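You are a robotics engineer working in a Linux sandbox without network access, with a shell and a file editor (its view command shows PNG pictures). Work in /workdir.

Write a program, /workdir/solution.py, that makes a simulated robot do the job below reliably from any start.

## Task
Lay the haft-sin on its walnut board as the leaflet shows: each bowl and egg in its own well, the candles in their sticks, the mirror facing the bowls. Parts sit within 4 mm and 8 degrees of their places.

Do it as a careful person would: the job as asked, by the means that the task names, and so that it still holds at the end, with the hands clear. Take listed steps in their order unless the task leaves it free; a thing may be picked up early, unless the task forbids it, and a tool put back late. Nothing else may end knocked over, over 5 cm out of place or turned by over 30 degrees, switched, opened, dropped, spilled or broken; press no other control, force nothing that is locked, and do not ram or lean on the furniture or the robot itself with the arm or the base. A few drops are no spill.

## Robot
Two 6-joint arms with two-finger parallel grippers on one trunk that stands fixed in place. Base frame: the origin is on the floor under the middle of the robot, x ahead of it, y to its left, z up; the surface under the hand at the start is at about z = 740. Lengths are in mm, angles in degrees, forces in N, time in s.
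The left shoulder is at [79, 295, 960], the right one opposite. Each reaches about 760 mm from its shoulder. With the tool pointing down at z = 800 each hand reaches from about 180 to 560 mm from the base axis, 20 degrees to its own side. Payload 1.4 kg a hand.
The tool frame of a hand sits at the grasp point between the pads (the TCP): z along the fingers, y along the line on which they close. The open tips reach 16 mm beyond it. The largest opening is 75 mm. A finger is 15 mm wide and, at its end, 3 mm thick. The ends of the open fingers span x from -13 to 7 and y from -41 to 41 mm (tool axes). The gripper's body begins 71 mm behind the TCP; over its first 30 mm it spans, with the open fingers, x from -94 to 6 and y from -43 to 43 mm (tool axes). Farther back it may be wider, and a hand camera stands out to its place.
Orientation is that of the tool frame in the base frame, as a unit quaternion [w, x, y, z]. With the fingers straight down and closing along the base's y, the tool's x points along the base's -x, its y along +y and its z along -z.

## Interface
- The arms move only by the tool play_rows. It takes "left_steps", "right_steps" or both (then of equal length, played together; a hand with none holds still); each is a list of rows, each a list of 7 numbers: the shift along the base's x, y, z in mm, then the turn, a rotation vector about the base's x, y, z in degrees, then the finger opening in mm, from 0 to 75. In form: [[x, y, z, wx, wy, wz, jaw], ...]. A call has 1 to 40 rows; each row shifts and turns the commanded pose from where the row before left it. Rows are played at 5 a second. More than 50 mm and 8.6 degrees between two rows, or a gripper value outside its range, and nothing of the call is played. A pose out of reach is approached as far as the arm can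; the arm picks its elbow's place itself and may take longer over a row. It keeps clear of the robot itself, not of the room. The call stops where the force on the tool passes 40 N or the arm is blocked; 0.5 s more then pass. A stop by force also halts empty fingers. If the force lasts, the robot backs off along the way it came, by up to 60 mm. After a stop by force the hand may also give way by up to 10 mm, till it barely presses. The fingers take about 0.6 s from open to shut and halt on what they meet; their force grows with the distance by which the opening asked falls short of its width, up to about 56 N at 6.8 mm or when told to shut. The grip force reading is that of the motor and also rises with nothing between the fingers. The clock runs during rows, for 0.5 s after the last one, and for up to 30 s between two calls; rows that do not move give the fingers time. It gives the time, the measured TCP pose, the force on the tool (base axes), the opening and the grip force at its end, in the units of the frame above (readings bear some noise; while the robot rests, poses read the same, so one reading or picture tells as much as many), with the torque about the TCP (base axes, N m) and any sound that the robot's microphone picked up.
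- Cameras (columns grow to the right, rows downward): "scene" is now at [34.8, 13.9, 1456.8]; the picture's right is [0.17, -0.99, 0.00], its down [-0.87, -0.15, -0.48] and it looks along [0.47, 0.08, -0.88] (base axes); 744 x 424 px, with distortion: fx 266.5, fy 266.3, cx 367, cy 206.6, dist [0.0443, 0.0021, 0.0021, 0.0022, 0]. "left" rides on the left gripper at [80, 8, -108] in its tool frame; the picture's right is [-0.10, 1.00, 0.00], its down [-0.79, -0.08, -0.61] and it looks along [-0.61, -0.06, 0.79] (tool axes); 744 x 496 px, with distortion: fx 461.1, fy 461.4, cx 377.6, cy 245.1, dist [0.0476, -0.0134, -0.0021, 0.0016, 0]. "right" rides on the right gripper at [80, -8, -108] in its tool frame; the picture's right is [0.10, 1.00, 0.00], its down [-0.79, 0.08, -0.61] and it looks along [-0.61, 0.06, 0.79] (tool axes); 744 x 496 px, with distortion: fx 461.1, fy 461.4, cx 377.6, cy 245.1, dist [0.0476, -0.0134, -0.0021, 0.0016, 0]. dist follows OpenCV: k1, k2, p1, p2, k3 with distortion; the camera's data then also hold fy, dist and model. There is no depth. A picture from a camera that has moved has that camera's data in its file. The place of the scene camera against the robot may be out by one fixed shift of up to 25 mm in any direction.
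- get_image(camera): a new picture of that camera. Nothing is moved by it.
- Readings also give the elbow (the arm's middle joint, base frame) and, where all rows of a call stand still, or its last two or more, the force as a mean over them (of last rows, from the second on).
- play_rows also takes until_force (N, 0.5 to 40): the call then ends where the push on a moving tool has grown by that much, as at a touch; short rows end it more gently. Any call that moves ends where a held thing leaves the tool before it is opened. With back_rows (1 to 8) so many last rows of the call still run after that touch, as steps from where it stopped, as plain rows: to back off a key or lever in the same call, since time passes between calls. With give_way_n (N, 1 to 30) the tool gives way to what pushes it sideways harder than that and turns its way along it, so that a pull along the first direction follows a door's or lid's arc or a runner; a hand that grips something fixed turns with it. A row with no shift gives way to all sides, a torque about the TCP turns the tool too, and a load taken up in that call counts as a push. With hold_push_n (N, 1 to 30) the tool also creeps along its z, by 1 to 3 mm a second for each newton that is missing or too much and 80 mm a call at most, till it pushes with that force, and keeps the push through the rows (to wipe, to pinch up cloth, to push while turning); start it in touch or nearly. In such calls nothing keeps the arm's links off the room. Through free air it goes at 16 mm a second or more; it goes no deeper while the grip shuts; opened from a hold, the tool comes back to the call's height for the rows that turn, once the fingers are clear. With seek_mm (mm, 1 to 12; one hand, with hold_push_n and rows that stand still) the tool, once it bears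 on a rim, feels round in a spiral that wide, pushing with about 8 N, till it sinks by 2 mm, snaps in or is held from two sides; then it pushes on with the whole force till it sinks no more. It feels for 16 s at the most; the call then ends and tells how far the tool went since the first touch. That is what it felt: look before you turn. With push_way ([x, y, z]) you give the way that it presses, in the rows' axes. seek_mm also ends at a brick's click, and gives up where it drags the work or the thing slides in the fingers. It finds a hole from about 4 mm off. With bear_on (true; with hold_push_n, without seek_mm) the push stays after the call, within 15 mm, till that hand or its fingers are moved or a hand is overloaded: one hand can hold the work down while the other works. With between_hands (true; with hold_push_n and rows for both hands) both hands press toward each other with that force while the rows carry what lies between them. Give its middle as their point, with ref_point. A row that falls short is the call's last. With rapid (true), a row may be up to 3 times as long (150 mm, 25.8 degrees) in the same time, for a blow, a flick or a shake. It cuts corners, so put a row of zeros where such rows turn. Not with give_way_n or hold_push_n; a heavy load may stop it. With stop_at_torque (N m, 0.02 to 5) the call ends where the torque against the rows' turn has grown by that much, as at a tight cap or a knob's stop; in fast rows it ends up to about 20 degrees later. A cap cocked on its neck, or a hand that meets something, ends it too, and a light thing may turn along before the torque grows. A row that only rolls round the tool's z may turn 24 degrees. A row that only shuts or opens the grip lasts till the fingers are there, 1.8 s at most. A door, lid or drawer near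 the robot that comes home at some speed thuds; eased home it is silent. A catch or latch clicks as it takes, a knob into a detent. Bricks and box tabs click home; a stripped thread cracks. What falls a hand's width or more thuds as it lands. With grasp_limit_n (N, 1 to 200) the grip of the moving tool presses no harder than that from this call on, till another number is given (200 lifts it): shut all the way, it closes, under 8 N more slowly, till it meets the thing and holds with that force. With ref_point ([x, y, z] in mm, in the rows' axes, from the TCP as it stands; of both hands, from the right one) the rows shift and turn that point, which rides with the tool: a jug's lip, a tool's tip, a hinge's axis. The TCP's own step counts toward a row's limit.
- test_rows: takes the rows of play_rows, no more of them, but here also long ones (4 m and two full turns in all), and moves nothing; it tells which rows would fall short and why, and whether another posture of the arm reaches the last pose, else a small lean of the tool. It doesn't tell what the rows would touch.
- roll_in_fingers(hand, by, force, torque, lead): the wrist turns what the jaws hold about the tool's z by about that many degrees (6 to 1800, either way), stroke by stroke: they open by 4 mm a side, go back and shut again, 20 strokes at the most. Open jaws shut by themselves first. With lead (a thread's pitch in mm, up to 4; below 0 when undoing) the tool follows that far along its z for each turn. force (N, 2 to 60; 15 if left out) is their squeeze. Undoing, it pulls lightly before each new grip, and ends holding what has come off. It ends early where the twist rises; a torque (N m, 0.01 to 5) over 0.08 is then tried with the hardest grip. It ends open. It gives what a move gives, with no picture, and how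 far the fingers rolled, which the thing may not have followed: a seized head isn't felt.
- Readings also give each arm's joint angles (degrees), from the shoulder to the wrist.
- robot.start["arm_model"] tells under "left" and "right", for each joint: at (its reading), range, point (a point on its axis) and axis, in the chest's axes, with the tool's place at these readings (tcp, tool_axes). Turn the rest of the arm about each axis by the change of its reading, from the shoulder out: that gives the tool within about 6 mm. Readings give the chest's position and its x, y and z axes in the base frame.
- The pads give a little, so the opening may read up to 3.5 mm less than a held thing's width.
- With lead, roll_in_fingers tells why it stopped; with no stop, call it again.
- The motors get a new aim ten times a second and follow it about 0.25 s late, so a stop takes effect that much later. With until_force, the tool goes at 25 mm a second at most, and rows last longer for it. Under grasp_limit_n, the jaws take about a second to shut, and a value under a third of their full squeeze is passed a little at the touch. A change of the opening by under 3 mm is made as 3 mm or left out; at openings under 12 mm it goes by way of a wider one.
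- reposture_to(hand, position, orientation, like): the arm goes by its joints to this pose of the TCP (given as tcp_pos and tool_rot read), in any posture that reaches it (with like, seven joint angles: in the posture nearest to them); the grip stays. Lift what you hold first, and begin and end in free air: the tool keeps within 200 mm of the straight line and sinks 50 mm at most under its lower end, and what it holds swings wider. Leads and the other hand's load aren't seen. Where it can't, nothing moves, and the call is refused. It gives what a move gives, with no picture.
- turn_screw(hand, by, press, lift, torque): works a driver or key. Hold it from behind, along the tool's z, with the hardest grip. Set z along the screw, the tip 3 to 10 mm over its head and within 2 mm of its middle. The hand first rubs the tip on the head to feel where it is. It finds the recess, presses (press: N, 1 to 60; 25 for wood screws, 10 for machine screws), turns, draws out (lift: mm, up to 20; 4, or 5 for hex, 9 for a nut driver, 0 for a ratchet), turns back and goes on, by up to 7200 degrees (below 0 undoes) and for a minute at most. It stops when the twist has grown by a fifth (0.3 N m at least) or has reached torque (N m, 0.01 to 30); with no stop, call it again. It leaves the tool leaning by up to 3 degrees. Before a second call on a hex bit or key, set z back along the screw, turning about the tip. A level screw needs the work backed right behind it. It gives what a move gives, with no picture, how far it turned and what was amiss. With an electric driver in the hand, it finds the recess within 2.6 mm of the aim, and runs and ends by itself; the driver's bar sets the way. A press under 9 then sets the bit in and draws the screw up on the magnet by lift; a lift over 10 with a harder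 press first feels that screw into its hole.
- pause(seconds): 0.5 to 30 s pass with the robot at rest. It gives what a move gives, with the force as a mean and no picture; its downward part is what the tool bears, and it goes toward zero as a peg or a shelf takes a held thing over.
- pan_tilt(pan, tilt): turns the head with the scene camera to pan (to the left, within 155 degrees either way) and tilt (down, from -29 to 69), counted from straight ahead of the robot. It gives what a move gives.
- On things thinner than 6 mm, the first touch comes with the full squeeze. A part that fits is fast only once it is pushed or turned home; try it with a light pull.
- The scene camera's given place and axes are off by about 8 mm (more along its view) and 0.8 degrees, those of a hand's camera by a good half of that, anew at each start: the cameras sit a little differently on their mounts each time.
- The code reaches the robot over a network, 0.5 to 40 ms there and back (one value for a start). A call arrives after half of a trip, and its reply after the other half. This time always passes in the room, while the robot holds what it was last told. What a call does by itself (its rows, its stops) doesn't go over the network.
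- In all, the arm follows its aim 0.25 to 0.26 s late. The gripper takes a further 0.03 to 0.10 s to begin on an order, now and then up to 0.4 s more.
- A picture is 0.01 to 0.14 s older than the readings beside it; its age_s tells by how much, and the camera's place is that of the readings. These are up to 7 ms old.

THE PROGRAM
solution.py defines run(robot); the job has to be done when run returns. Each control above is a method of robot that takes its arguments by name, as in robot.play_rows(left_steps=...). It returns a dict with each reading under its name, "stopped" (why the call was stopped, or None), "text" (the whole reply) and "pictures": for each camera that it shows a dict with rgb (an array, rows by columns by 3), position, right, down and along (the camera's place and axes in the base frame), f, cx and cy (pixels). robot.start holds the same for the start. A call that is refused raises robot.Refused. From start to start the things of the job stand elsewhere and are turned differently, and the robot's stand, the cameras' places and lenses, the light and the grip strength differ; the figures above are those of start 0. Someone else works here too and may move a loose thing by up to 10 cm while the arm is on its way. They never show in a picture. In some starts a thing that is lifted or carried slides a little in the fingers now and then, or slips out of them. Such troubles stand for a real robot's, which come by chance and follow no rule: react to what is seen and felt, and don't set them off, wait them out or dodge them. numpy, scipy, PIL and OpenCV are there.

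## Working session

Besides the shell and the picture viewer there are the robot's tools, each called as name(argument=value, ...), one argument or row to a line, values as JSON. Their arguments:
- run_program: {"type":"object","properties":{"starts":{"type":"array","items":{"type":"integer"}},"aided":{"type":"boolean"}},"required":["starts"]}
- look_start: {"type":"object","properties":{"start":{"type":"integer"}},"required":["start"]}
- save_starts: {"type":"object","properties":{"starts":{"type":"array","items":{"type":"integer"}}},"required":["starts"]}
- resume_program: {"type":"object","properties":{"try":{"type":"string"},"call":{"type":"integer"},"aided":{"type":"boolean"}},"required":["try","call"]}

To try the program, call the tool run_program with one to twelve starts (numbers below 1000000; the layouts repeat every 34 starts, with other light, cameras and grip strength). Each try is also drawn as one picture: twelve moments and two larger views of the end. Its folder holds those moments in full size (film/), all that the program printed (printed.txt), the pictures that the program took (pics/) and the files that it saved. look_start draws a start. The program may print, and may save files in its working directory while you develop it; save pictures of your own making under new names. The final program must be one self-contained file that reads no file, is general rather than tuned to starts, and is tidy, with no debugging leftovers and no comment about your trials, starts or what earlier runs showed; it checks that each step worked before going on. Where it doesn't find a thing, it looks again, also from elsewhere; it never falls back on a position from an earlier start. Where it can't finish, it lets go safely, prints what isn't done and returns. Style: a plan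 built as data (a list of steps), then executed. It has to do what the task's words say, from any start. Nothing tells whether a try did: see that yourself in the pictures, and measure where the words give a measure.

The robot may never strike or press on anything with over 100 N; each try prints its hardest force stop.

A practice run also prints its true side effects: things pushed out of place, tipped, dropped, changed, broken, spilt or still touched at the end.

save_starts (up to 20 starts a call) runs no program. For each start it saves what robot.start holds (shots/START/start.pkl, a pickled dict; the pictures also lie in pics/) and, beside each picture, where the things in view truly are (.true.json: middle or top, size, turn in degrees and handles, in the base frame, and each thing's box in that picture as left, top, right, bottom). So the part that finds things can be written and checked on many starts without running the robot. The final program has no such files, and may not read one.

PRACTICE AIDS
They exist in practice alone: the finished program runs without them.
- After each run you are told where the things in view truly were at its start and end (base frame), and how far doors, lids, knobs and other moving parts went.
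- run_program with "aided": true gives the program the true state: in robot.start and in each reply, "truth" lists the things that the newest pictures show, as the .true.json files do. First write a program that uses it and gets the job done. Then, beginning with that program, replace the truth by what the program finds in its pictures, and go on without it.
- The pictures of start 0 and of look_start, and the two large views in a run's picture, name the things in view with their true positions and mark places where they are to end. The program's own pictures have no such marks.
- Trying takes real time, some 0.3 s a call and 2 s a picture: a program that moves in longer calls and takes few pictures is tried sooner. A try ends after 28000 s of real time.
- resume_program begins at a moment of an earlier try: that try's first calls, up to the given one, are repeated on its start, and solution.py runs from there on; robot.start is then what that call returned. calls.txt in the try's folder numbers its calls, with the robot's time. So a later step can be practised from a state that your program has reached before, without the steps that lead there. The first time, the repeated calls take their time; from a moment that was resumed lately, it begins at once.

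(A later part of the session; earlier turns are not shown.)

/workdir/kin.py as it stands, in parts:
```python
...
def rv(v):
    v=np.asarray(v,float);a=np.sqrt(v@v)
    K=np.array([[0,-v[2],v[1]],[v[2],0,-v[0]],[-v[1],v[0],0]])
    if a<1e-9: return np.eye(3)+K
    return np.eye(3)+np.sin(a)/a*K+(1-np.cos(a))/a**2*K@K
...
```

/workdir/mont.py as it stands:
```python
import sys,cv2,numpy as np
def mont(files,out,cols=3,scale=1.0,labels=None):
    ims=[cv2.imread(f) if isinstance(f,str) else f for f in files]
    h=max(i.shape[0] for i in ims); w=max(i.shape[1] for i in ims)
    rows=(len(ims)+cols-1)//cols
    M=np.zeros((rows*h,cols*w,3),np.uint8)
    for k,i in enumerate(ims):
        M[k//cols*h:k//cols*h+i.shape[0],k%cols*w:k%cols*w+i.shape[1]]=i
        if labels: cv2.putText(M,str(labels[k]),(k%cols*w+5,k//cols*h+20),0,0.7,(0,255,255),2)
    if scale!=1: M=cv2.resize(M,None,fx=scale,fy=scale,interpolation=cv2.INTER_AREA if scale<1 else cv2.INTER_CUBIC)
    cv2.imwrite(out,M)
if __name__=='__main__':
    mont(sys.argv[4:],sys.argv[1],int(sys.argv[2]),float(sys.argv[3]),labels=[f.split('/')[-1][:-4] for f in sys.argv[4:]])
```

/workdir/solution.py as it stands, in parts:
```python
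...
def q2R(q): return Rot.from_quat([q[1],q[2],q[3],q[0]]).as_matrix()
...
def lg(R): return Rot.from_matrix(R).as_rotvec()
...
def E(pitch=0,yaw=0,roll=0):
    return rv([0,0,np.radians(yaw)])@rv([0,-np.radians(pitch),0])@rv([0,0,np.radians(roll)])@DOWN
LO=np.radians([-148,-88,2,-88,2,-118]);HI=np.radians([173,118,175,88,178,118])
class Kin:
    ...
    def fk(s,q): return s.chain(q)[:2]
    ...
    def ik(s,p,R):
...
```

```bash
cd /workdir; grep ' qe ' runs/005_start1/printed.txt; grep -v ' qe ' runs/005_start1/printed.txt | head -8
```

```text
go [171.2 288.7 -82.3] p [ 439.9 -151.1  920.2] e [-10.1  -1.1   0.2] [0.6 1.5 1.1] qe [-0.1, -1.09, 1.51, 0.76, -1.38, -0.89] F [-4.0, -2.2, -1.7] 3.0 
 [0. 0. 0.] p [ 440.9 -150.8  920.7] e [-9.1 -0.8  0.7] [0.6 1.2 0.9] qe [-0.04, -1.16, 1.52, 0.53, -1.14, -0.64] F [-3.4, -1.8, -1.0] 3.7 
 [0. 0. 0.] p [ 441.1 -150.7  920.8] e [-8.9 -0.7  0.8] [0.6 1.2 0.9] qe [-0.04, -1.11, 1.43, 0.58, -1.14, -0.63] F [-4.1, -1.6, -0.5] 5.2 
 [2. 0. 0.] p [ 443.1 -150.5  921.8] e [-8.9 -0.5  1.8] [0.6 1.  0.9] qe [0.01, -1.34, 1.56, 0.46, -1.06, -0.6] F [-4.8, -1.5, -1.5] 5.9 
 [2. 0. 0.] p [ 445.8 -150.   921.7] e [-8.2  0.   1.7] [0.6 0.9 0.7] qe [0.05, -1.26, 1.48, 0.35, -1.01, -0.45] F [-4.5, -2.0, -2.0] 6.6 
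 [2. 0. 0.] p [ 448.6 -149.4  921.8] e [-7.4  0.6  1.8] [0.7 0.5 0.7] qe [0.07, -1.4, 1.7, -0.09, -1.02, -0.43] F [-4.5, -1.7, -0.8] 7.3 
 [2. 0. 0.] p [ 451.3 -148.8  922.2] e [-6.7  1.2  2.2] [0.9 0.3 0.7] qe [0.09, -1.47, 1.75, -0.33, -1.05, -0.31] F [-4.9, -2.1, -1.4] 8.0 
 [2. 0. 0.] p [ 454.8 -148.1  922.7] e [-5.2  1.9  2.7] [ 1.  -0.   0.6] qe [0.09, -1.46, 1.66, -0.6, -1.06, -0.2] F [-4.6, -1.7, -1.6] 8.8 
 [-2. -0. -0.] p [ 454.7 -147.6  922.8] e [-3.3  2.4  2.8] [ 1.  -0.   0.7] qe [0.07, -0.99, 0.91, -0.33, -1.08, -0.33] F [-2.8, -0.7, -1.2] 9.5 
 [-2. -0. -0.] p [ 454.5 -147.4  923.1] e [-1.5  2.6  3.1] [ 1.  -0.   0.7] qe [0.01, -0.58, 0.21, -0.04, -1.09, -0.39] F [-0.3, -0.5, 1.0] 10.2 
 [-2. -0. -0.] p [ 454.2 -146.5  923. ] e [0.2 3.5 3. ] [ 1.  -0.   0.8] qe [0.05, -0.12, -0.46, 0.17, -1.1, -0.47] F [1.0, 0.4, 1.1] 10.9 
 [-2. -0. -0.] p [ 452.5 -147.2  921.3] e [0.5 2.8 1.3] [0.9 0.4 0.8] qe [-0.06, 0.39, -0.89, 0.55, -1.13, -0.56] F [2.9, 1.0, 0.9] 11.6 
 [-2. -0. -0.] p [ 449.6 -147.9  918.4] e [-0.4  2.1 -1.6] [0.6 0.9 0.9] qe [-0.06, 0.71, -0.75, 0.6, -1.05, -0.67] F [2.3, 1.1, 1.5] 12.3 
 [-2. -0. -0.] p [ 448.  -148.4  917. ] e [ 0.   1.6 -3. ] [0.4 1.2 0.8] qe [-0.14, 1.15, -1.11, 0.88, -1.05, -0.74] F [4.5, 1.2, 2.1] 13.0 
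 [-2. -0. -0.] p [ 445.  -149.2  913.5] e [-1.   0.8 -6.5] [0.3 1.8 0.7] qe [-0.22, 1.54, -0.92, 0.9, -1.1, -0.68] F [4.3, 1.6, 0.8] 13.8 
 [-2. -0. -0.] p [ 442.8 -149.8  911. ] e [-1.2  0.2 -9. ] [0.2 2.2 0.6] qe [-0.3, 1.97, -1.03, 1.03, -1.12, -0.64] F [4.2, 1.2, 1.0] 14.5 
 [0. 2. 0.] p [ 442.8 -148.7  911.1] e [-1.2 -0.7 -8.9] [0.3 2.1 0.6] qe [-0.45, 1.75, -0.71, 0.78, -1.24, -0.78] F [3.4, 1.2, 0.9] 15.2 
 [0. 2. 0.] p [ 442.2 -146.6  911.2] e [-1.8 -0.6 -8.8] [0.3 2.1 0.6] qe [-0.41, 1.63, -0.54, 0.74, -1.24, -0.73] F [2.5, 0.6, 0.3] 15.9 
 [0. 2. 0.] p [ 441.6 -145.2  910.9] e [-2.4 -1.2 -9.1] [0.2 2.1 0.6] qe [-0.41, 1.48, -0.26, 0.63, -1.14, -0.75] F [1.5, 0.9, -0.7] 16.6 
 [0. 2. 0.] p [ 441.  -143.5  911.1] e [-3.  -1.5 -8.9] [0.2 2.1 0.6] qe [-0.42, 1.32, -0.06, 0.58, -1.15, -0.75] F [2.0, 0.4, 0.4] 17.3 
 [0. 2. 0.] p [ 439.9 -141.1  911.2] e [-4.1 -1.1 -8.8] [0.2 2.  0.6] qe [-0.3, 1.0, 0.4, 0.33, -1.1, -0.64] F [1.7, -0.5, -0.6] 18.0 
 [-0. -2. -0.] p [ 439.9 -141.1  911.3] e [-4.1  0.9 -8.7] [0.2 2.  0.6] qe [-0.04, 1.18, 0.11, 0.46, -1.03, -0.39] F [2.2, 1.0, -0.4] 18.8 
 [-0. -2. -0.] p [ 440.5 -142.3  911.1] e [-3.5  1.7 -8.9] [0.2 2.  0.5] qe [0.02, 1.38, -0.15, 0.52, -1.0, -0.22] F [1.9, 1.5, 0.8] 19.5 
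 [-0. -2. -0.] p [ 440.6 -143.   911.1] e [-3.4  3.  -8.9] [0.2 2.  0.5] qe [0.18, 1.52, -0.36, 0.6, -0.95, -0.06] F [2.7, 1.4, 0.5] 20.2 
 [-0. -2. -0.] p [ 440.8 -143.5  911.2] e [-3.2  4.5 -8.8] [0.1 2.  0.3] qe [0.4, 1.73, -0.7, 0.79, -0.78, 0.27] F [4.2, 2.3, -0.1] 20.9 
 [-0. -2. -0.] p [ 441.3 -144.5  911.2] e [-2.7  5.5 -8.8] [0.1 2.  0.2] qe [0.5, 1.92, -0.99, 0.89, -0.73, 0.47] F [4.5, 2.5, 1.5] 21.6 
 [-0. -2. -0.] p [ 441.  -147.   910.5] e [-3.   5.  -9.5] [ 0.1  2.1 -0.1] qe [0.43, 1.93, -0.84, 0.85, -0.74, 0.74] F [3.6, 1.2, 0.2] 22.3 
 [-0. -2. -0.] p [ 441.3 -148.8  911. ] e [-2.7  5.2 -9. ] [ 0.1  2.1 -0.1] qe [0.44, 1.99, -1.04, 1.0, -0.72, 0.75] F [4.5, 1.7, -0.7] 23.0 
 [-0. -2. -0.] p [ 440.2 -151.1  909.7] e [ -3.8   4.9 -10.3] [ 0.   2.2 -0.2] qe [0.48, 1.91, -0.61, 0.8, -0.61, 0.9] F [4.9, 2.1, 0.3] 23.8 
 [0. 0. 2.] p [ 440.6 -151.4  910. ] e [ -3.4   4.6 -12. ] [ 0.   2.1 -0. ] qe [0.45, 1.91, -0.23, 0.3, -0.62, 0.64] F [3.1, 1.4, -0.5] 24.5 
 [0. 0. 2.] p [ 440.7 -151.5  910. ] e [ -3.3   4.5 -14. ] [ 0.   2.1 -0. ] qe [0.43, 1.98, 0.13, -0.13, -0.62, 0.62] F [3.1, 2.1, 0.0] 25.2 
 [0. 0. 2.] p [ 440.7 -151.5  910.1] e [ -3.3   4.5 -15.9] [ 0.   2.1 -0. ] qe [0.43, 2.02, 0.5, -0.54, -0.62, 0.62] F [1.6, 0.9, -1.1] 25.9 
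 [0. 0. 2.] p [ 440.7 -151.5  910.3] e [ -3.3   4.5 -17.7] [ 0.   2.1 -0. ] qe [0.43, 2.06, 0.85, -0.93, -0.62, 0.62] F [1.4, 0.5, -0.5] 26.6 
 [0. 0. 2.] p [ 440.3 -152.   910.9] e [ -3.7   4.  -19.1] [ 0.   2.1 -0. ] qe [0.39, 1.96, 1.33, -1.31, -0.63, 0.58] F [-0.7, -0.2, -1.8] 27.3 
 [-0. -0. -2.] p [ 440.4 -151.9  911.8] e [ -3.6   4.1 -16.2] [ 0.   2.  -0.1] qe [0.4, 1.8, 0.9, -0.84, -0.58, 0.7] F [1.4, 1.3, -1.4] 28.0 
 [-0. -0. -2.] p [ 440.5 -151.9  911.8] e [ -3.5   4.1 -14.2] [ 0.   2.  -0.1] qe [0.4, 1.78, 0.48, -0.39, -0.58, 0.7] F [1.4, 0.9, -1.0] 28.8 
 [-0. -0. -2.] p [ 440.5 -152.   911.8] e [ -3.5   4.  -12.2] [ 0.   2.  -0.1] qe [0.39, 1.72, 0.11, 0.04, -0.59, 0.68] F [2.3, 1.4, 0.2] 29.5 
 [-0. -0. -2.] p [ 440.5 -152.   911.8] e [ -3.5   4.  -10.2] [ 0.   2.  -0.1] qe [0.39, 1.67, -0.27, 0.47, -0.59, 0.68] F [3.4, 1.7, 0.4] 30.2 
 [-0. -0. -2.] p [ 440.5 -152.1  911.8] e [-3.5  3.9 -8.2] [ 0.   2.  -0.1] qe [0.37, 1.61, -0.64, 0.9, -0.59, 0.67] F [2.5, 1.9, -0.3] 30.9 
 [-0. -0. -2.] p [ 441.4 -151.6  911.3] e [-2.6  4.4 -6.7] [ 0.1  1.8 -0.3] qe [0.41, 1.58, -0.93, 1.0, -0.51, 0.81] F [3.7, 1.4, 0.5] 31.6 
 [-0. -0. -2.] p [ 441.7 -151.5  909.7] e [-2.3  4.5 -6.3] [ 0.2  1.7 -0.2] qe [0.38, 1.51, -0.91, 0.91, -0.59, 0.78] F [3.4, 2.0, 1.4] 32.3 
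 [-0. -0. -2.] p [ 441.4 -151.8  908.2] e [-2.6  4.2 -5.8] [ 0.1  1.6 -0.3] qe [0.4, 1.44, -0.92, 1.02, -0.48, 0.79] F [3.5, 2.6, 1.0] 33.0 
go [ 6.  6. 66.] p [ 455.8 -144.7  978.1] e [ 5.8  5.3 -1.9] [ 1.4 -1.5 -0. ] qe [0.09, -0.27, 1.03, -2.63, -0.68, 0.29] F [-2.6, -0.7, -1.8] 34.2 
go [  0.   0. -60.] p [ 446.1 -148.3  925.1] e [-3.9  1.7  5.1] [0.4 1.  0. ] qe [0.09, -0.08, -1.09, 1.93, -0.73, 0.26] F [2.3, 1.2, 1.0] 35.3 
go [ 70. 100.  60.] p [530.2 -40.1 990.5] e [10.2  9.9 10.5] [ 2.9 -3.   1.4] qe [-0.04, -0.51, -0.48, -3.18, -1.57, -0.86] F [-4.1, -2.3, -1.8] 36.8 
go [  0.   0. -80.] p [510.3 -53.2 879.7] e [ -9.7  -3.2 -20.3] [-1.6  4.4  0.9] qe [-0.07, 2.99, -1.63, 3.17, -1.05, -0.63] F [6.6, 2.6, -0.1] 37.9 
 [  0.   0. -20.] p [515.3 -49.5 866. ] e [ -4.7   0.5 -14. ] [-0.5  2.6  1. ] qe [-0.01, 2.23, -1.34, 1.56, -1.13, -0.61] F [5.9, 2.9, -0.2] 39.2 
 [0. 0. 0.] p [516.1 -49.1 865.5] e [ -3.9   0.9 -14.5] [-0.5  2.5  0.9] qe [0.0, 2.36, -1.43, 1.41, -1.05, -0.51] F [5.5, 2.9, 1.3] 40.3 
time_s: 39.2
left_tcp_pos: [327.4, 227.1, 1004.8]
left_tool_rot: [0.009, 0.004, 1.0, 0.003]
left_wrist_force: [-0.1, 1.1, 0.0]
left_moment: [0.0, 0.02, -0.02]
left_gripper_width: 75.0
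left_finger_force: 0.0
left_joint angles: [13.5, 9.9, 0.0, 88.0, 81.2, 90.5, 13.0]
```

```bash
cd /workdir; cat base.txt > solution.py; cat >> solution.py <<'E'
def run(robot):
    np.set_printoptions(precision=1,suppress=True,linewidth=200)
    st=robot.start
    K={h:Kin(h) for h in ('left','right')}
    cmd={h:[np.array(st[h+'_tcp_pos']),q2R(st[h+'_tool_rot'])] for h in K}
    T={}
    for t in st['truth']: T.setdefault(t['name'],t)
    log=[];last=[st]
    def ok(h,p,R):
        q=K[h].ik(np.array(p,float),R)
        return q is not None and (q>LO+.05).all() and (q<HI-.05).all() and q[2]>np.radians(35)
    def goq(h,p,R,jaw=75,v=30):
        q0=K[h].ik(*cmd[h]);q1=K[h].ik(np.array(p,float),R)
        n=int(max(np.linalg.norm(p-cmd[h][0])/v,np.abs(q1-q0).sum()/np.radians(7),np.linalg.norm(lg(R@cmd[h][1].T))/np.radians(6)))+1
        rows=[]
        for i in range(1,n+1):
            pp,RR=K[h].fk(q0+(q1-q0)*i/n)
            rows.append(list(pp-cmd[h][0])+list(np.degrees(lg(RR@cmd[h][1].T)))+[jaw]);cmd[h]=[pp,RR]
        rows+=[[0]*6+[jaw]]*2
        while rows:
            r=robot.play_rows(**{h+'_steps':rows[:40]});rows=rows[40:]
            if r['text'].split('\n')[0][:6]!='time_s' or r['stopped']: print(r['text'])
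        r['qc']=q1;r['q0']=q0;last[0]=r
        return r
    def pic(c,tag):
        r=robot.get_image(camera=c);p=dict(r['pictures'][c]);p.pop('rgb')
        log.append(dict(cam=c,tag=tag,pic=p,read={k:v for k,v in last[0].items() if k not in('text','pictures','truth','arm_model')}))
    rng=np.random.default_rng(int(st['left_tcp_pos'][0]*10))
    park={'left':np.array([250,520,980.]),'right':np.array([250,-520,980.])}
    for h in K: goq(h,park[h],E(0,45*K[h].g))
    B=np.array(T['walnut haft-sin board']['centre'])
    pic('scene','scene')
    for h in K:
        g=K[h].g
        goq(h,np.array([350,200.*g,980]),E(10,-15*g))
        n=0
        while n<30:
            p=B+[rng.uniform(-160,90),rng.uniform(-150,150),rng.uniform(125,230)]
            az=np.degrees(np.arctan2(p[1]-300*g,p[0]-60))
            R=E(rng.uniform(-15,35),az+rng.uniform(-30,30),rng.uniform(-60,60))
            if not ok(h,p,R): continue
            c=p+R@[80,0,-108];a=R@[-.61,0,.79];v=R@[-.3,0,.95]
            hit=c+v*(762-c[2])/v[2]
            if abs(hit[0]-B[0])>80 or abs(hit[1]-B[1])>110 or c[2]<920: continue
            goq(h,p,R);pic(h,'cal');n+=1
        for jaw in (54,30,16,0,75):
            goq(h,*cmd[h],jaw=jaw);goq(h,*cmd[h],jaw=jaw);pic(h,'jaw')
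        goq(h,np.array([350,200.*g,980]),E(10,-15*g))
        goq(h,park[h],E(0,45*g))
    pickle.dump(dict(log=log,truth=st['truth']),open('log.pkl','wb'))
E
```

```text
(no output)
```

run_program(
  starts=[0,8,33],
  aided=true,
)

```text
start 0: the program ran to its end; ended at 349 s after 159 calls; force stops 0; side effects: none; picture: runs/006_start0/film.png
truly, at the start (base frame, mm): walnut haft-sin board middle [420.0, 90.0, 751.0], turned -90.0 degrees; garlic bowl middle [328.0, 362.0, 772.0], turned -81.0 degrees; sumac bowl middle [391.0, 494.0, 764.0], turned -81.0 degrees; coin bowl middle [490.0, 387.0, 766.0], turned -81.0 degrees; oleaster bowl middle [315.0, 447.0, 768.0], turned -81.0 degrees; apple bowl middle [415.0, 340.0, 779.0], turned -81.0 degrees; sprout bowl middle [473.0, 492.0, 774.0], turned -104.0 degrees; pudding bowl middle [403.0, 417.0, 762.0], turned -81.0 degrees; pink painted egg ornament middle [322.0, -264.0, 776.0], turned -92.0 degrees; brass candlestick middle [405.0, -139.0, 778.0], turned -92.0 degrees; red candle middle [485.0, -140.0, 786.0], turned -92.0 degrees; yellow painted egg ornament middle [326.0, -164.0, 776.0], turned -92.0 degrees; brass candlestick middle [399.0, -295.0, 778.0], turned -92.0 degrees; red candle middle [479.0, -300.0, 786.0], turned -92.0 degrees; brass mirror foot middle [422.0, -213.0, 756.0], turned -56.0 degrees; arched mirror middle [495.0, -221.0, 801.0], turned -92.0 degrees
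truly, at the end (base frame, mm): walnut haft-sin board middle [420.0, 90.0, 751.0], turned -90.0 degrees; garlic bowl middle [328.0, 362.0, 772.0], turned -81.0 degrees; sumac bowl middle [391.0, 494.0, 764.0], turned -81.0 degrees; coin bowl middle [490.0, 387.0, 766.0], turned -81.0 degrees; oleaster bowl middle [315.0, 447.0, 768.0], turned -81.0 degrees; apple bowl middle [415.0, 340.0, 779.0], turned -81.0 degrees; sprout bowl middle [473.0, 492.0, 774.0], turned -104.0 degrees; pudding bowl middle [403.0, 417.0, 762.0], turned -81.0 degrees; pink painted egg ornament middle [322.0, -264.0, 776.0], turned -92.0 degrees; brass candlestick middle [405.0, -139.0, 778.0], turned -92.0 degrees; red candle middle [485.0, -140.0, 786.0], turned -92.0 degrees; yellow painted egg ornament middle [326.0, -164.0, 776.0], turned -92.0 degrees; brass candlestick middle [399.0, -295.0, 778.0], turned -92.0 degrees; red candle middle [479.0, -300.0, 786.0], turned -92.0 degrees; brass mirror foot middle [422.0, -213.0, 756.0], turned -56.0 degrees; arched mirror middle [495.0, -221.0, 801.0], turned -92.0 degrees

start 8: the program ran to its end; ended at 331 s after 160 calls; force stops 0; side effects: none; picture: runs/006_start8/film.png
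truly, at the start (base frame, mm): walnut haft-sin board middle [359.0, -14.0, 751.0], turned -91.0 degrees; garlic bowl middle [286.0, 275.0, 772.0], turned -93.0 degrees; sumac bowl middle [375.0, 391.0, 764.0], turned -93.0 degrees; coin bowl middle [466.0, 264.0, 766.0], turned -97.0 degrees; oleaster bowl middle [291.0, 361.0, 768.0], turned -93.0 degrees; apple bowl middle [366.0, 236.0, 779.0], turned -93.0 degrees; sprout bowl middle [455.0, 351.0, 774.0], turned -93.0 degrees; pudding bowl middle [371.0, 313.0, 762.0], turned -93.0 degrees; pink painted egg ornament middle [288.0, -380.0, 776.0], turned -88.0 degrees; brass candlestick middle [362.0, -249.0, 778.0], turned -88.0 degrees; red candle middle [442.0, -244.0, 786.0], turned -88.0 degrees; yellow painted egg ornament middle [285.0, -280.0, 776.0], turned -88.0 degrees; brass candlestick middle [347.0, -396.0, 778.0], turned 100.0 degrees; red candle middle [447.0, -404.0, 786.0], turned -88.0 degrees; brass mirror foot middle [364.0, -327.0, 756.0], turned -88.0 degrees; arched mirror middle [457.0, -324.0, 801.0], turned -88.0 degrees
truly, at the end (base frame, mm): walnut haft-sin board middle [359.0, -14.0, 751.0], turned -91.0 degrees; garlic bowl middle [286.0, 275.0, 772.0], turned -93.0 degrees; sumac bowl middle [375.0, 391.0, 764.0], turned -93.0 degrees; coin bowl middle [466.0, 264.0, 766.0], turned -97.0 degrees; oleaster bowl middle [291.0, 361.0, 768.0], turned -93.0 degrees; apple bowl middle [366.0, 236.0, 779.0], turned -93.0 degrees; sprout bowl middle [455.0, 351.0, 774.0], turned -93.0 degrees; pudding bowl middle [371.0, 313.0, 762.0], turned -93.0 degrees; pink painted egg ornament middle [288.0, -380.0, 776.0], turned -88.0 degrees; brass candlestick middle [362.0, -249.0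, 778.0], turned -88.0 degrees; red candle middle [442.0, -244.0, 786.0], turned -88.0 degrees; yellow painted egg ornament middle [285.0, -280.0, 776.0], turned -88.0 degrees; brass candlestick middle [347.0, -396.0, 778.0], turned 100.0 degrees; red candle middle [447.0, -404.0, 786.0], turned -88.0 degrees; brass mirror foot middle [364.0, -327.0, 756.0], turned -88.0 degrees; arched mirror middle [457.0, -324.0, 801.0], turned -88.0 degrees

start 33: the program ran to its end; ended at 343 s after 160 calls; force stops 0; side effects: none; picture: runs/006_start33/film.png
truly, at the start (base frame, mm): walnut haft-sin board middle [415.0, -14.0, 751.0], turned -92.0 degrees; garlic bowl middle [338.0, 262.0, 772.0], turned -90.0 degrees; sumac bowl middle [420.0, 383.0, 764.0], turned -90.0 degrees; coin bowl middle [502.0, 262.0, 766.0], turned -90.0 degrees; oleaster bowl middle [338.0, 348.0, 768.0], turned -90.0 degrees; apple bowl middle [420.0, 227.0, 779.0], turned -90.0 degrees; sprout bowl middle [502.0, 348.0, 774.0], turned -90.0 degrees; pudding bowl middle [420.0, 305.0, 762.0], turned -90.0 degrees; pink painted egg ornament middle [337.0, -375.0, 776.0], turned -90.0 degrees; brass candlestick middle [415.0, -247.0, 778.0], turned -90.0 degrees; red candle middle [495.0, -245.0, 786.0], turned -90.0 degrees; yellow painted egg ornament middle [337.0, -275.0, 776.0], turned -90.0 degrees; brass candlestick middle [395.0, -400.0, 778.0], turned 21.0 degrees; red candle middle [495.0, -405.0, 786.0], turned -90.0 degrees; brass mirror foot middle [415.0, -325.0, 756.0], turned -90.0 degrees; arched mirror middle [508.0, -325.0, 801.0], turned -90.0 degrees
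truly, at the end (base frame, mm): walnut haft-sin board middle [415.0, -14.0, 751.0], turned -92.0 degrees; garlic bowl middle [338.0, 262.0, 772.0], turned -90.0 degrees; sumac bowl middle [420.0, 383.0, 764.0], turned -90.0 degrees; coin bowl middle [502.0, 262.0, 766.0], turned -90.0 degrees; oleaster bowl middle [338.0, 348.0, 768.0], turned -90.0 degrees; apple bowl middle [420.0, 227.0, 779.0], turned -90.0 degrees; sprout bowl middle [502.0, 348.0, 774.0], turned -90.0 degrees; pudding bowl middle [420.0, 305.0, 762.0], turned -90.0 degrees; pink painted egg ornament middle [337.0, -375.0, 776.0], turned -90.0 degrees; brass candlestick middle [415.0, -247.0, 778.0], turned -90.0 degrees; red candle middle [495.0, -245.0, 786.0], turned -90.0 degrees; yellow painted egg ornament middle [337.0, -275.0, 776.0], turned -90.0 degrees; brass candlestick middle [395.0, -400.0, 778.0], turned 21.0 degrees; red candle middle [495.0, -405.0, 786.0], turned -90.0 degrees; brass mirror foot middle [415.0, -325.0, 756.0], turned -90.0 degrees; arched mirror middle [508.0, -325.0, 801.0], turned -90.0 degrees
```

```bash
cd /workdir; wc runs/006_start0/printed.txt; grep -v '^left_\|^right_\|^chest\|^head\|^time_s' runs/006_start0/printed.txt | cut -c1-250 | sort | uniq -c | sort -rn | head; F=($(ls runs/006_start0/pics/*left.png)); python3 mont.py v/m.png 4 0.62 ${F[@]:1:11} ${F[@]:31:5}
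```

```text
0 0 0 runs/006_start0/printed.txt
```

View /workdir/v/m.png

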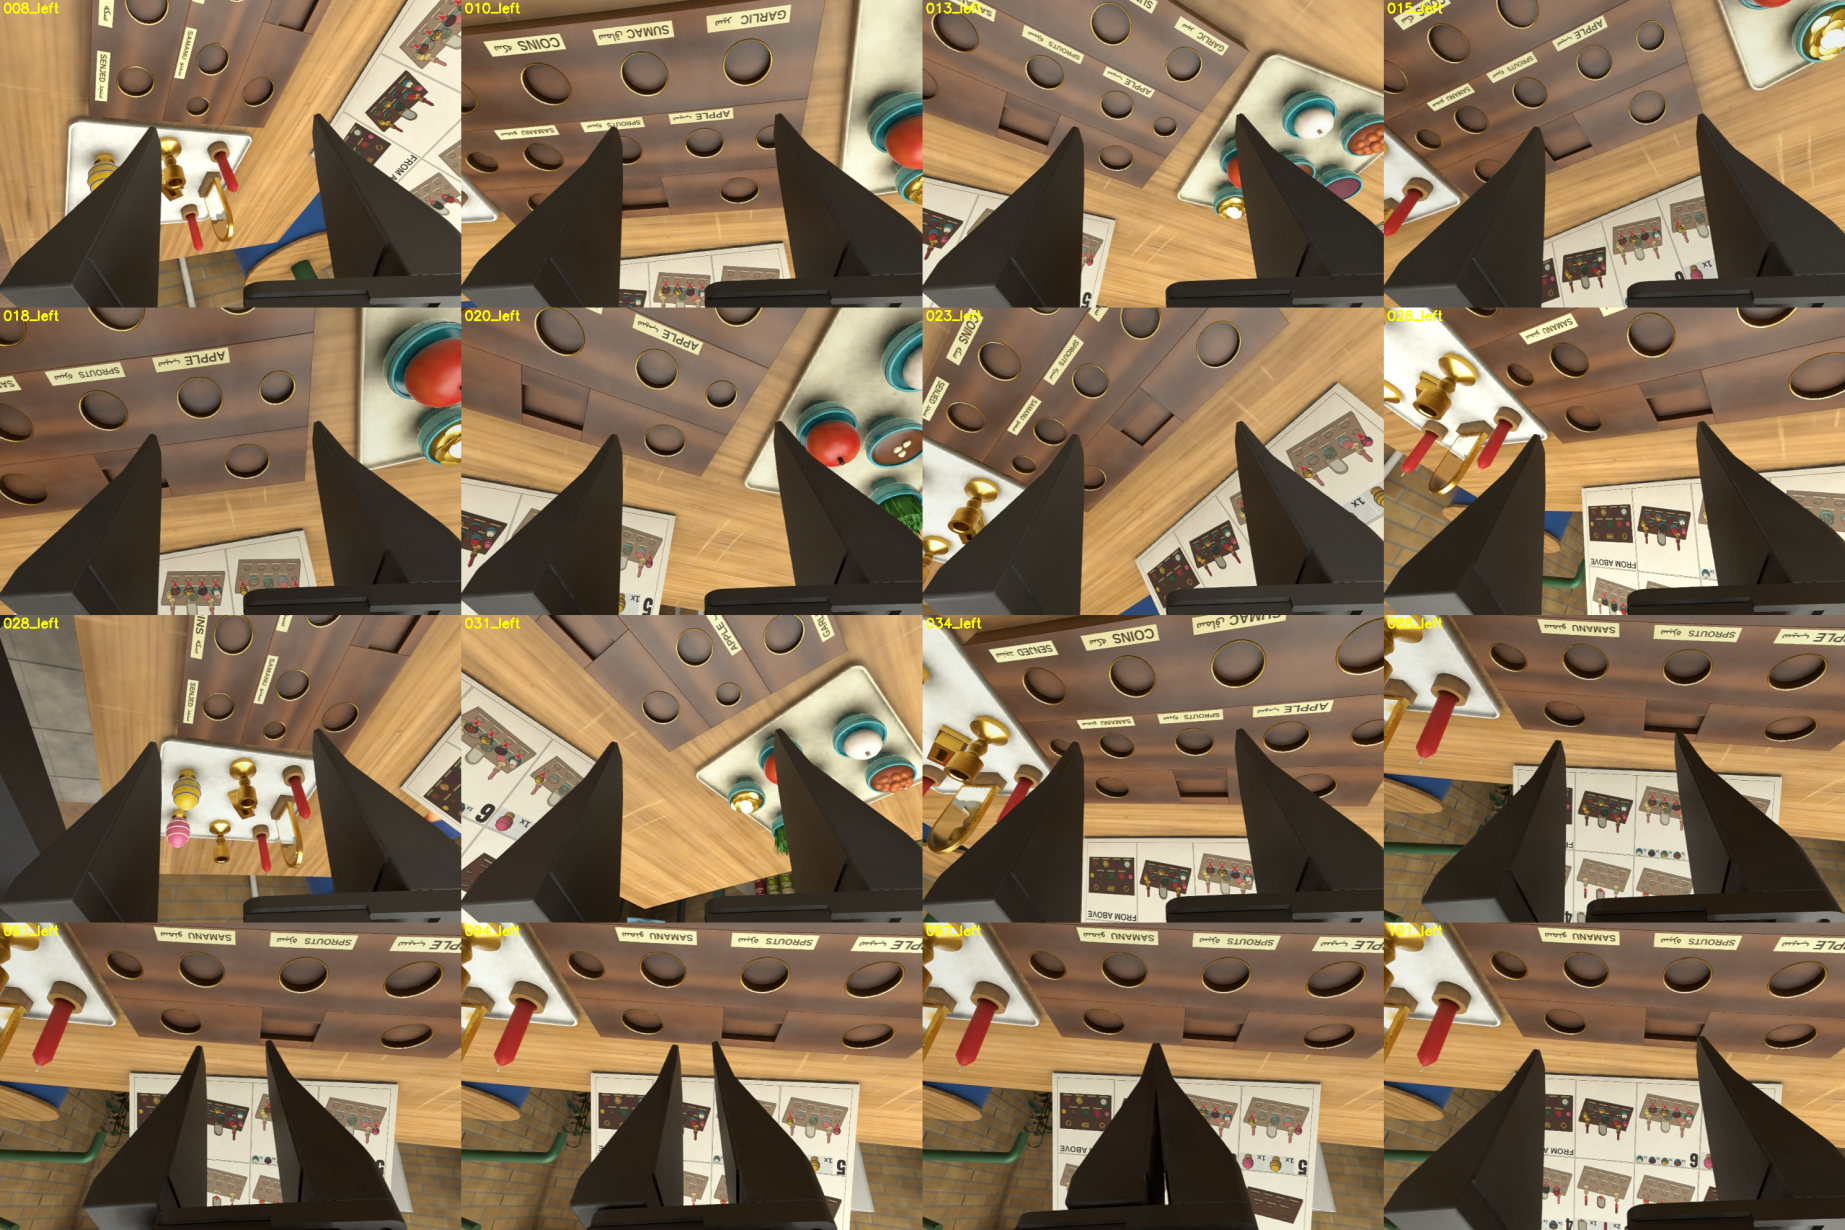

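```bash
cd /workdir; cat > dev.py <<'E'
import numpy as np, cv2, pickle, glob, json
from kin import *
np.set_printoptions(precision=2,suppress=True,linewidth=200)
def load(run):
    d=pickle.load(open(f'runs/{run}/log.pkl','rb'))
    fs=[f for f in sorted(glob.glob(f'runs/{run}/pics/*.png'),key=lambda f:int(f.split('/')[-1].split('_')[0])) if '/000_' not in f]
    assert len(fs)==len(d['log']),(len(fs),len(d['log']))
    for e,f in zip(d['log'],fs): e['file']=f
    return d
def rgb(e): return cv2.imread(e['file'])[:,:,::-1].copy()
def camR(p):
    R=np.array([p['right'],p['down'],p['along']]).T
    u,_,v=np.linalg.svd(R);return u@v
def proj(p,R,c,X):
    Y=(np.asarray(X,float)-c)@R;x=Y[...,0]/Y[...,2];y=Y[...,1]/Y[...,2]
    k1,k2,p1,p2,k3=p['dist'];r2=x*x+y*y;f=1+r2*(k1+r2*(k2+r2*k3))
    return np.stack([p['f']*(x*f+2*p1*x*y+p2*(r2+2*x*x))+p['cx'],p['fy']*(y*f+p1*(r2+2*y*y)+2*p2*x*y)+p['cy']],-1)
def Kmat(p): return np.array([[p['f'],0,p['cx']],[0,p['fy'],p['cy']],[0,0,1]])
E
python3 - <<'E'
from dev import *
from mont import mont
o=[]
for s,c in ((8,'left'),(10,'left'),(33,'left'),(6,'left')):
    st=pickle.load(open(f'shots/{s}/start.pkl','rb'));p=st['pictures'][c]
    o.append(cv2.resize(p['rgb'][:,:,::-1],None,fx=1.3,fy=1.3,interpolation=cv2.INTER_CUBIC))
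mont(o,'v/m.png',2)
E
```

```text
(no output)
```

View /workdir/v/m.png

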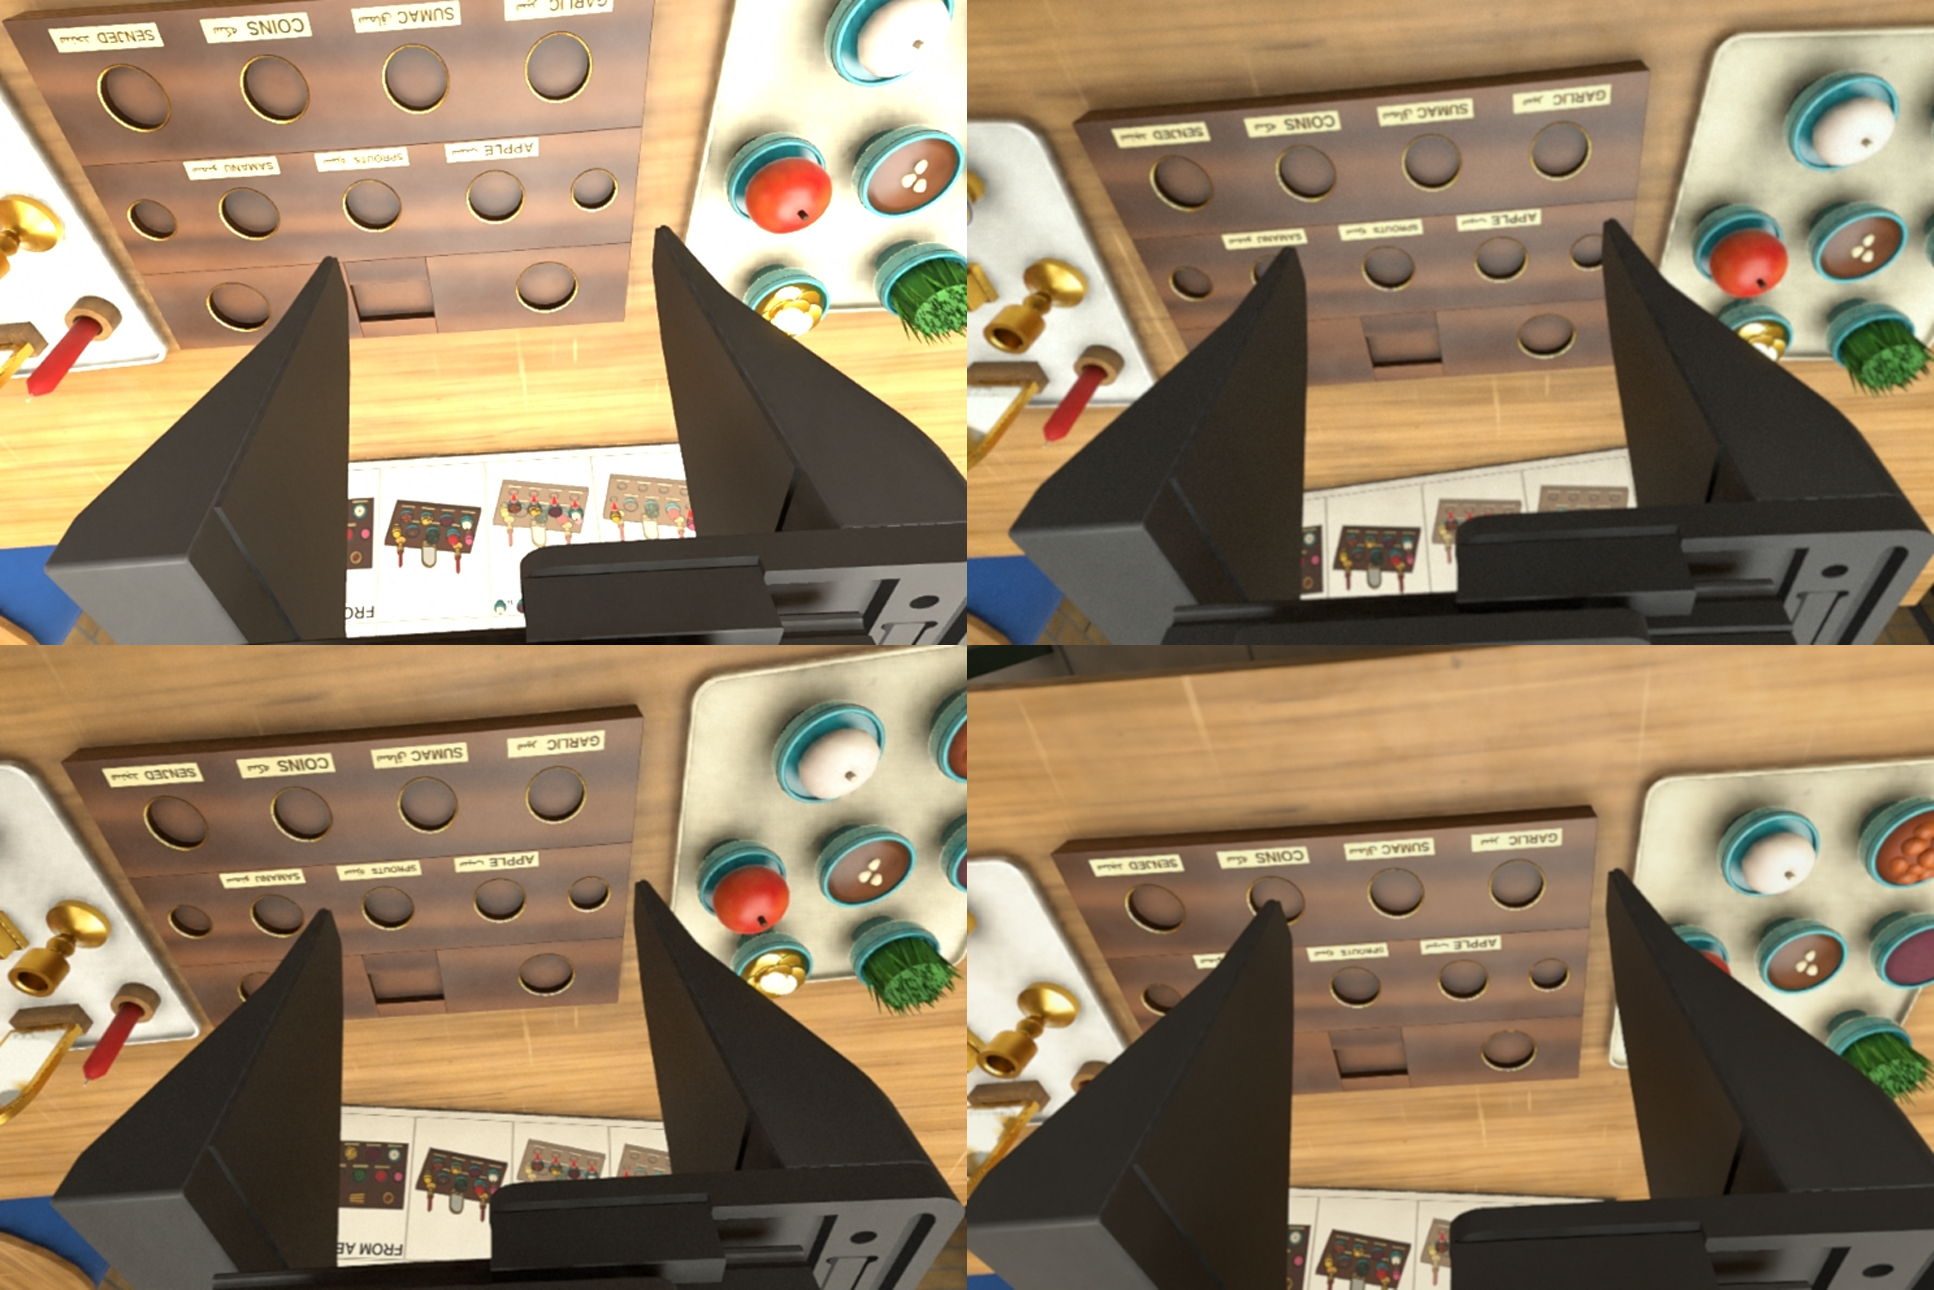

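```bash
cd /workdir; python3 - <<'E'
from dev import *
from scipy.optimize import least_squares
from mont import mont
o=[]
for s,pts in ((33,{(-115,-170,0):(64,117),(-115,170,0):(644,71),(115,170,0):(618,357),(-115,170,-22):(639,60),(-115,-170,-22):(81,102)}),(8,{(-115,-170,0):(8,16),(115,-170,0):(168,349),(115,170,0):(624,320)})):
    st=pickle.load(open(f'shots/{s}/start.pkl','rb'));p=st['pictures']['left']
    B=json.load(open(f'shots/{s}/pics/000_left.true.json'))['things'][0]
    Rb=rv([0,0,np.radians(B['yaw']+90)]);cb=np.array(B['centre'])+[0,0,11]
    R0=Rb.T@camR(p);c0=Rb.T@(p['position']-cb)
    X=np.array(list(pts),float);U=(np.array(list(pts.values()))+.5)/1.3-.5
    f=lambda x:np.r_[(proj(p,rv(x[:3])@R0,c0+x[3:],X)-U).ravel(),x[:3]*3,x[3:]*.01]
    x=least_squares(f,np.zeros(6)).x;print(np.degrees(x[:3]),x[3:],f(x))
    gx,gy=np.meshgrid(np.arange(125,-125,-.25),np.arange(180,-180,-.25),indexing='ij')
    uv=proj(p,rv(x[:3])@R0,c0+x[3:],np.stack([gx,gy,0*gx],-1)).astype(np.float32)
    im=cv2.remap(p['rgb'][:,:,::-1],uv[...,0],uv[...,1],cv2.INTER_CUBIC).copy()
    for v in range(-120,121,20): cv2.line(im,(0,(125-v)*4),(30,(125-v)*4),(0,255,0));cv2.putText(im,str(v),(32,(125-v)*4+4),0,.5,(0,255,0))
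    for v in range(-160,161,20): cv2.line(im,((180-v)*4,0),((180-v)*4,20),(0,255,0));cv2.putText(im,str(v),((180-v)*4-10,34),0,.5,(0,255,0))
    o.append(im)
mont(o,'v/m.png',1)
E
```

```text
[ 0.85 -1.9   0.23] [-7.58 -6.64  2.72] [-0.51 -0.17  0.96  0.74 -0.05  0.07 -1.05 -0.82  0.6   0.17  0.04 -0.1   0.01 -0.08 -0.07  0.03]
[-8.66 11.79 -6.28] [121.38  96.15 -12.35] [-0.03 -1.27  1.3   1.74 -1.   -0.06 -0.45  0.62 -0.33  1.21  0.96 -0.12]
```

View /workdir/v/m.png

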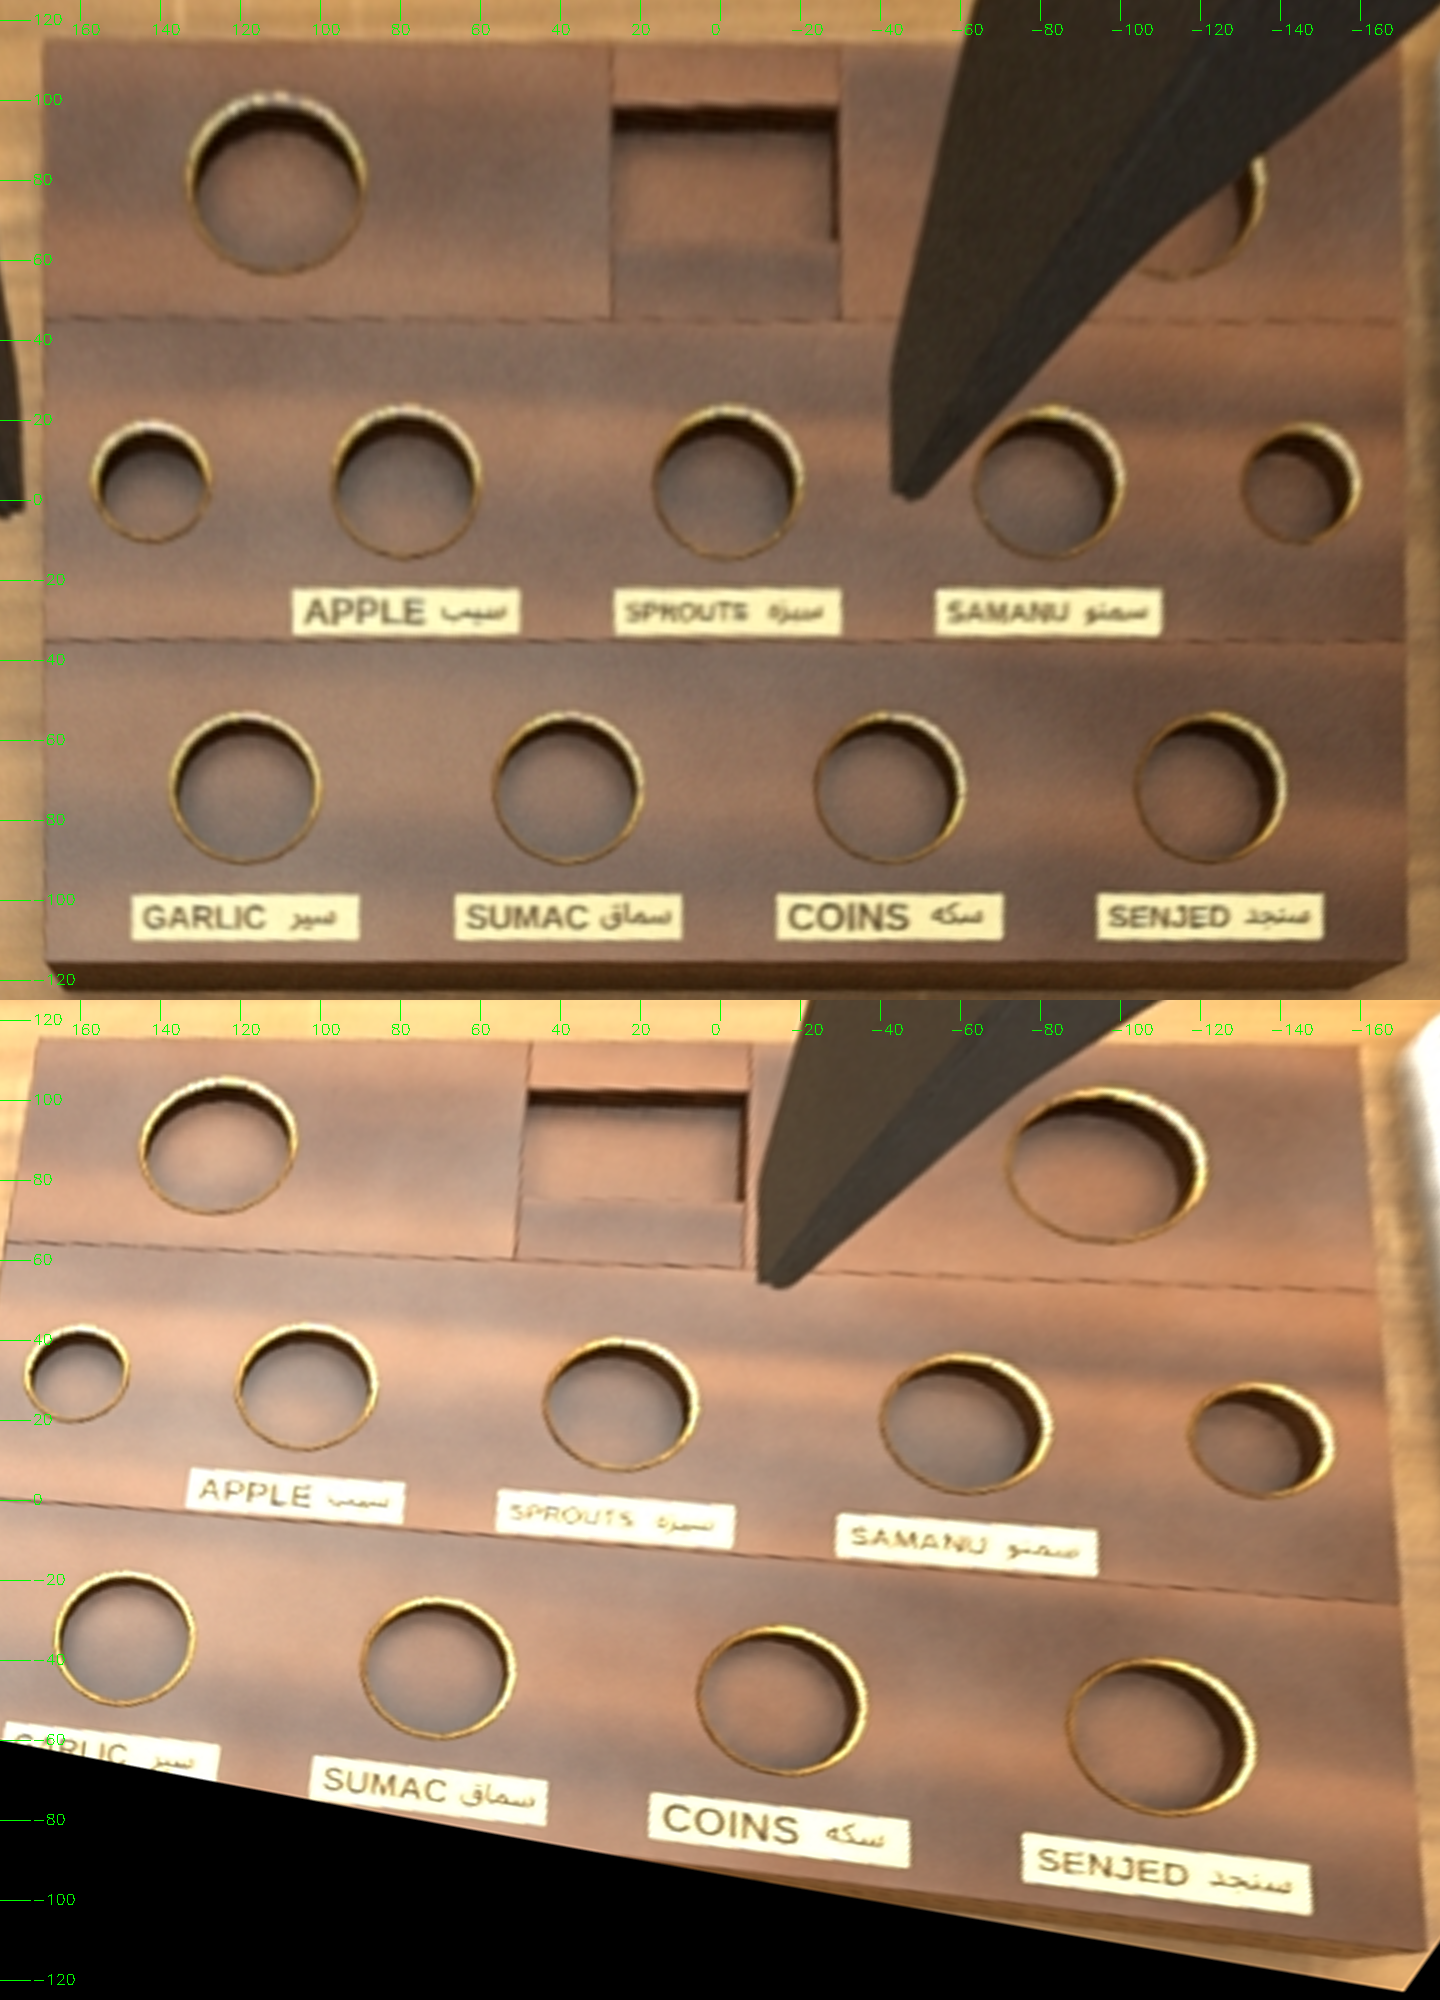

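```bash
cd /workdir; python3 - <<'E'
from dev import *
from mont import mont
a=cv2.imread('runs/006_start0/pics/018_left.png');b=cv2.imread('runs/006_start0/pics/020_left.png');c=cv2.imread('runs/006_start8/pics/'+sorted(__import__('os').listdir('runs/006_start8/pics'))[15])
z=lambda i:cv2.resize(i,None,fx=4,fy=4,interpolation=cv2.INTER_CUBIC)
mont([z(a[60:200,260:490]),z(b[60:200,70:300]),z(b[130:270,480:710]),z(cv2.imread('runs/006_start0/pics/034_left.png')[140:280,0:230])],'v/m.png',2)
E
```

```text
(no output)
```

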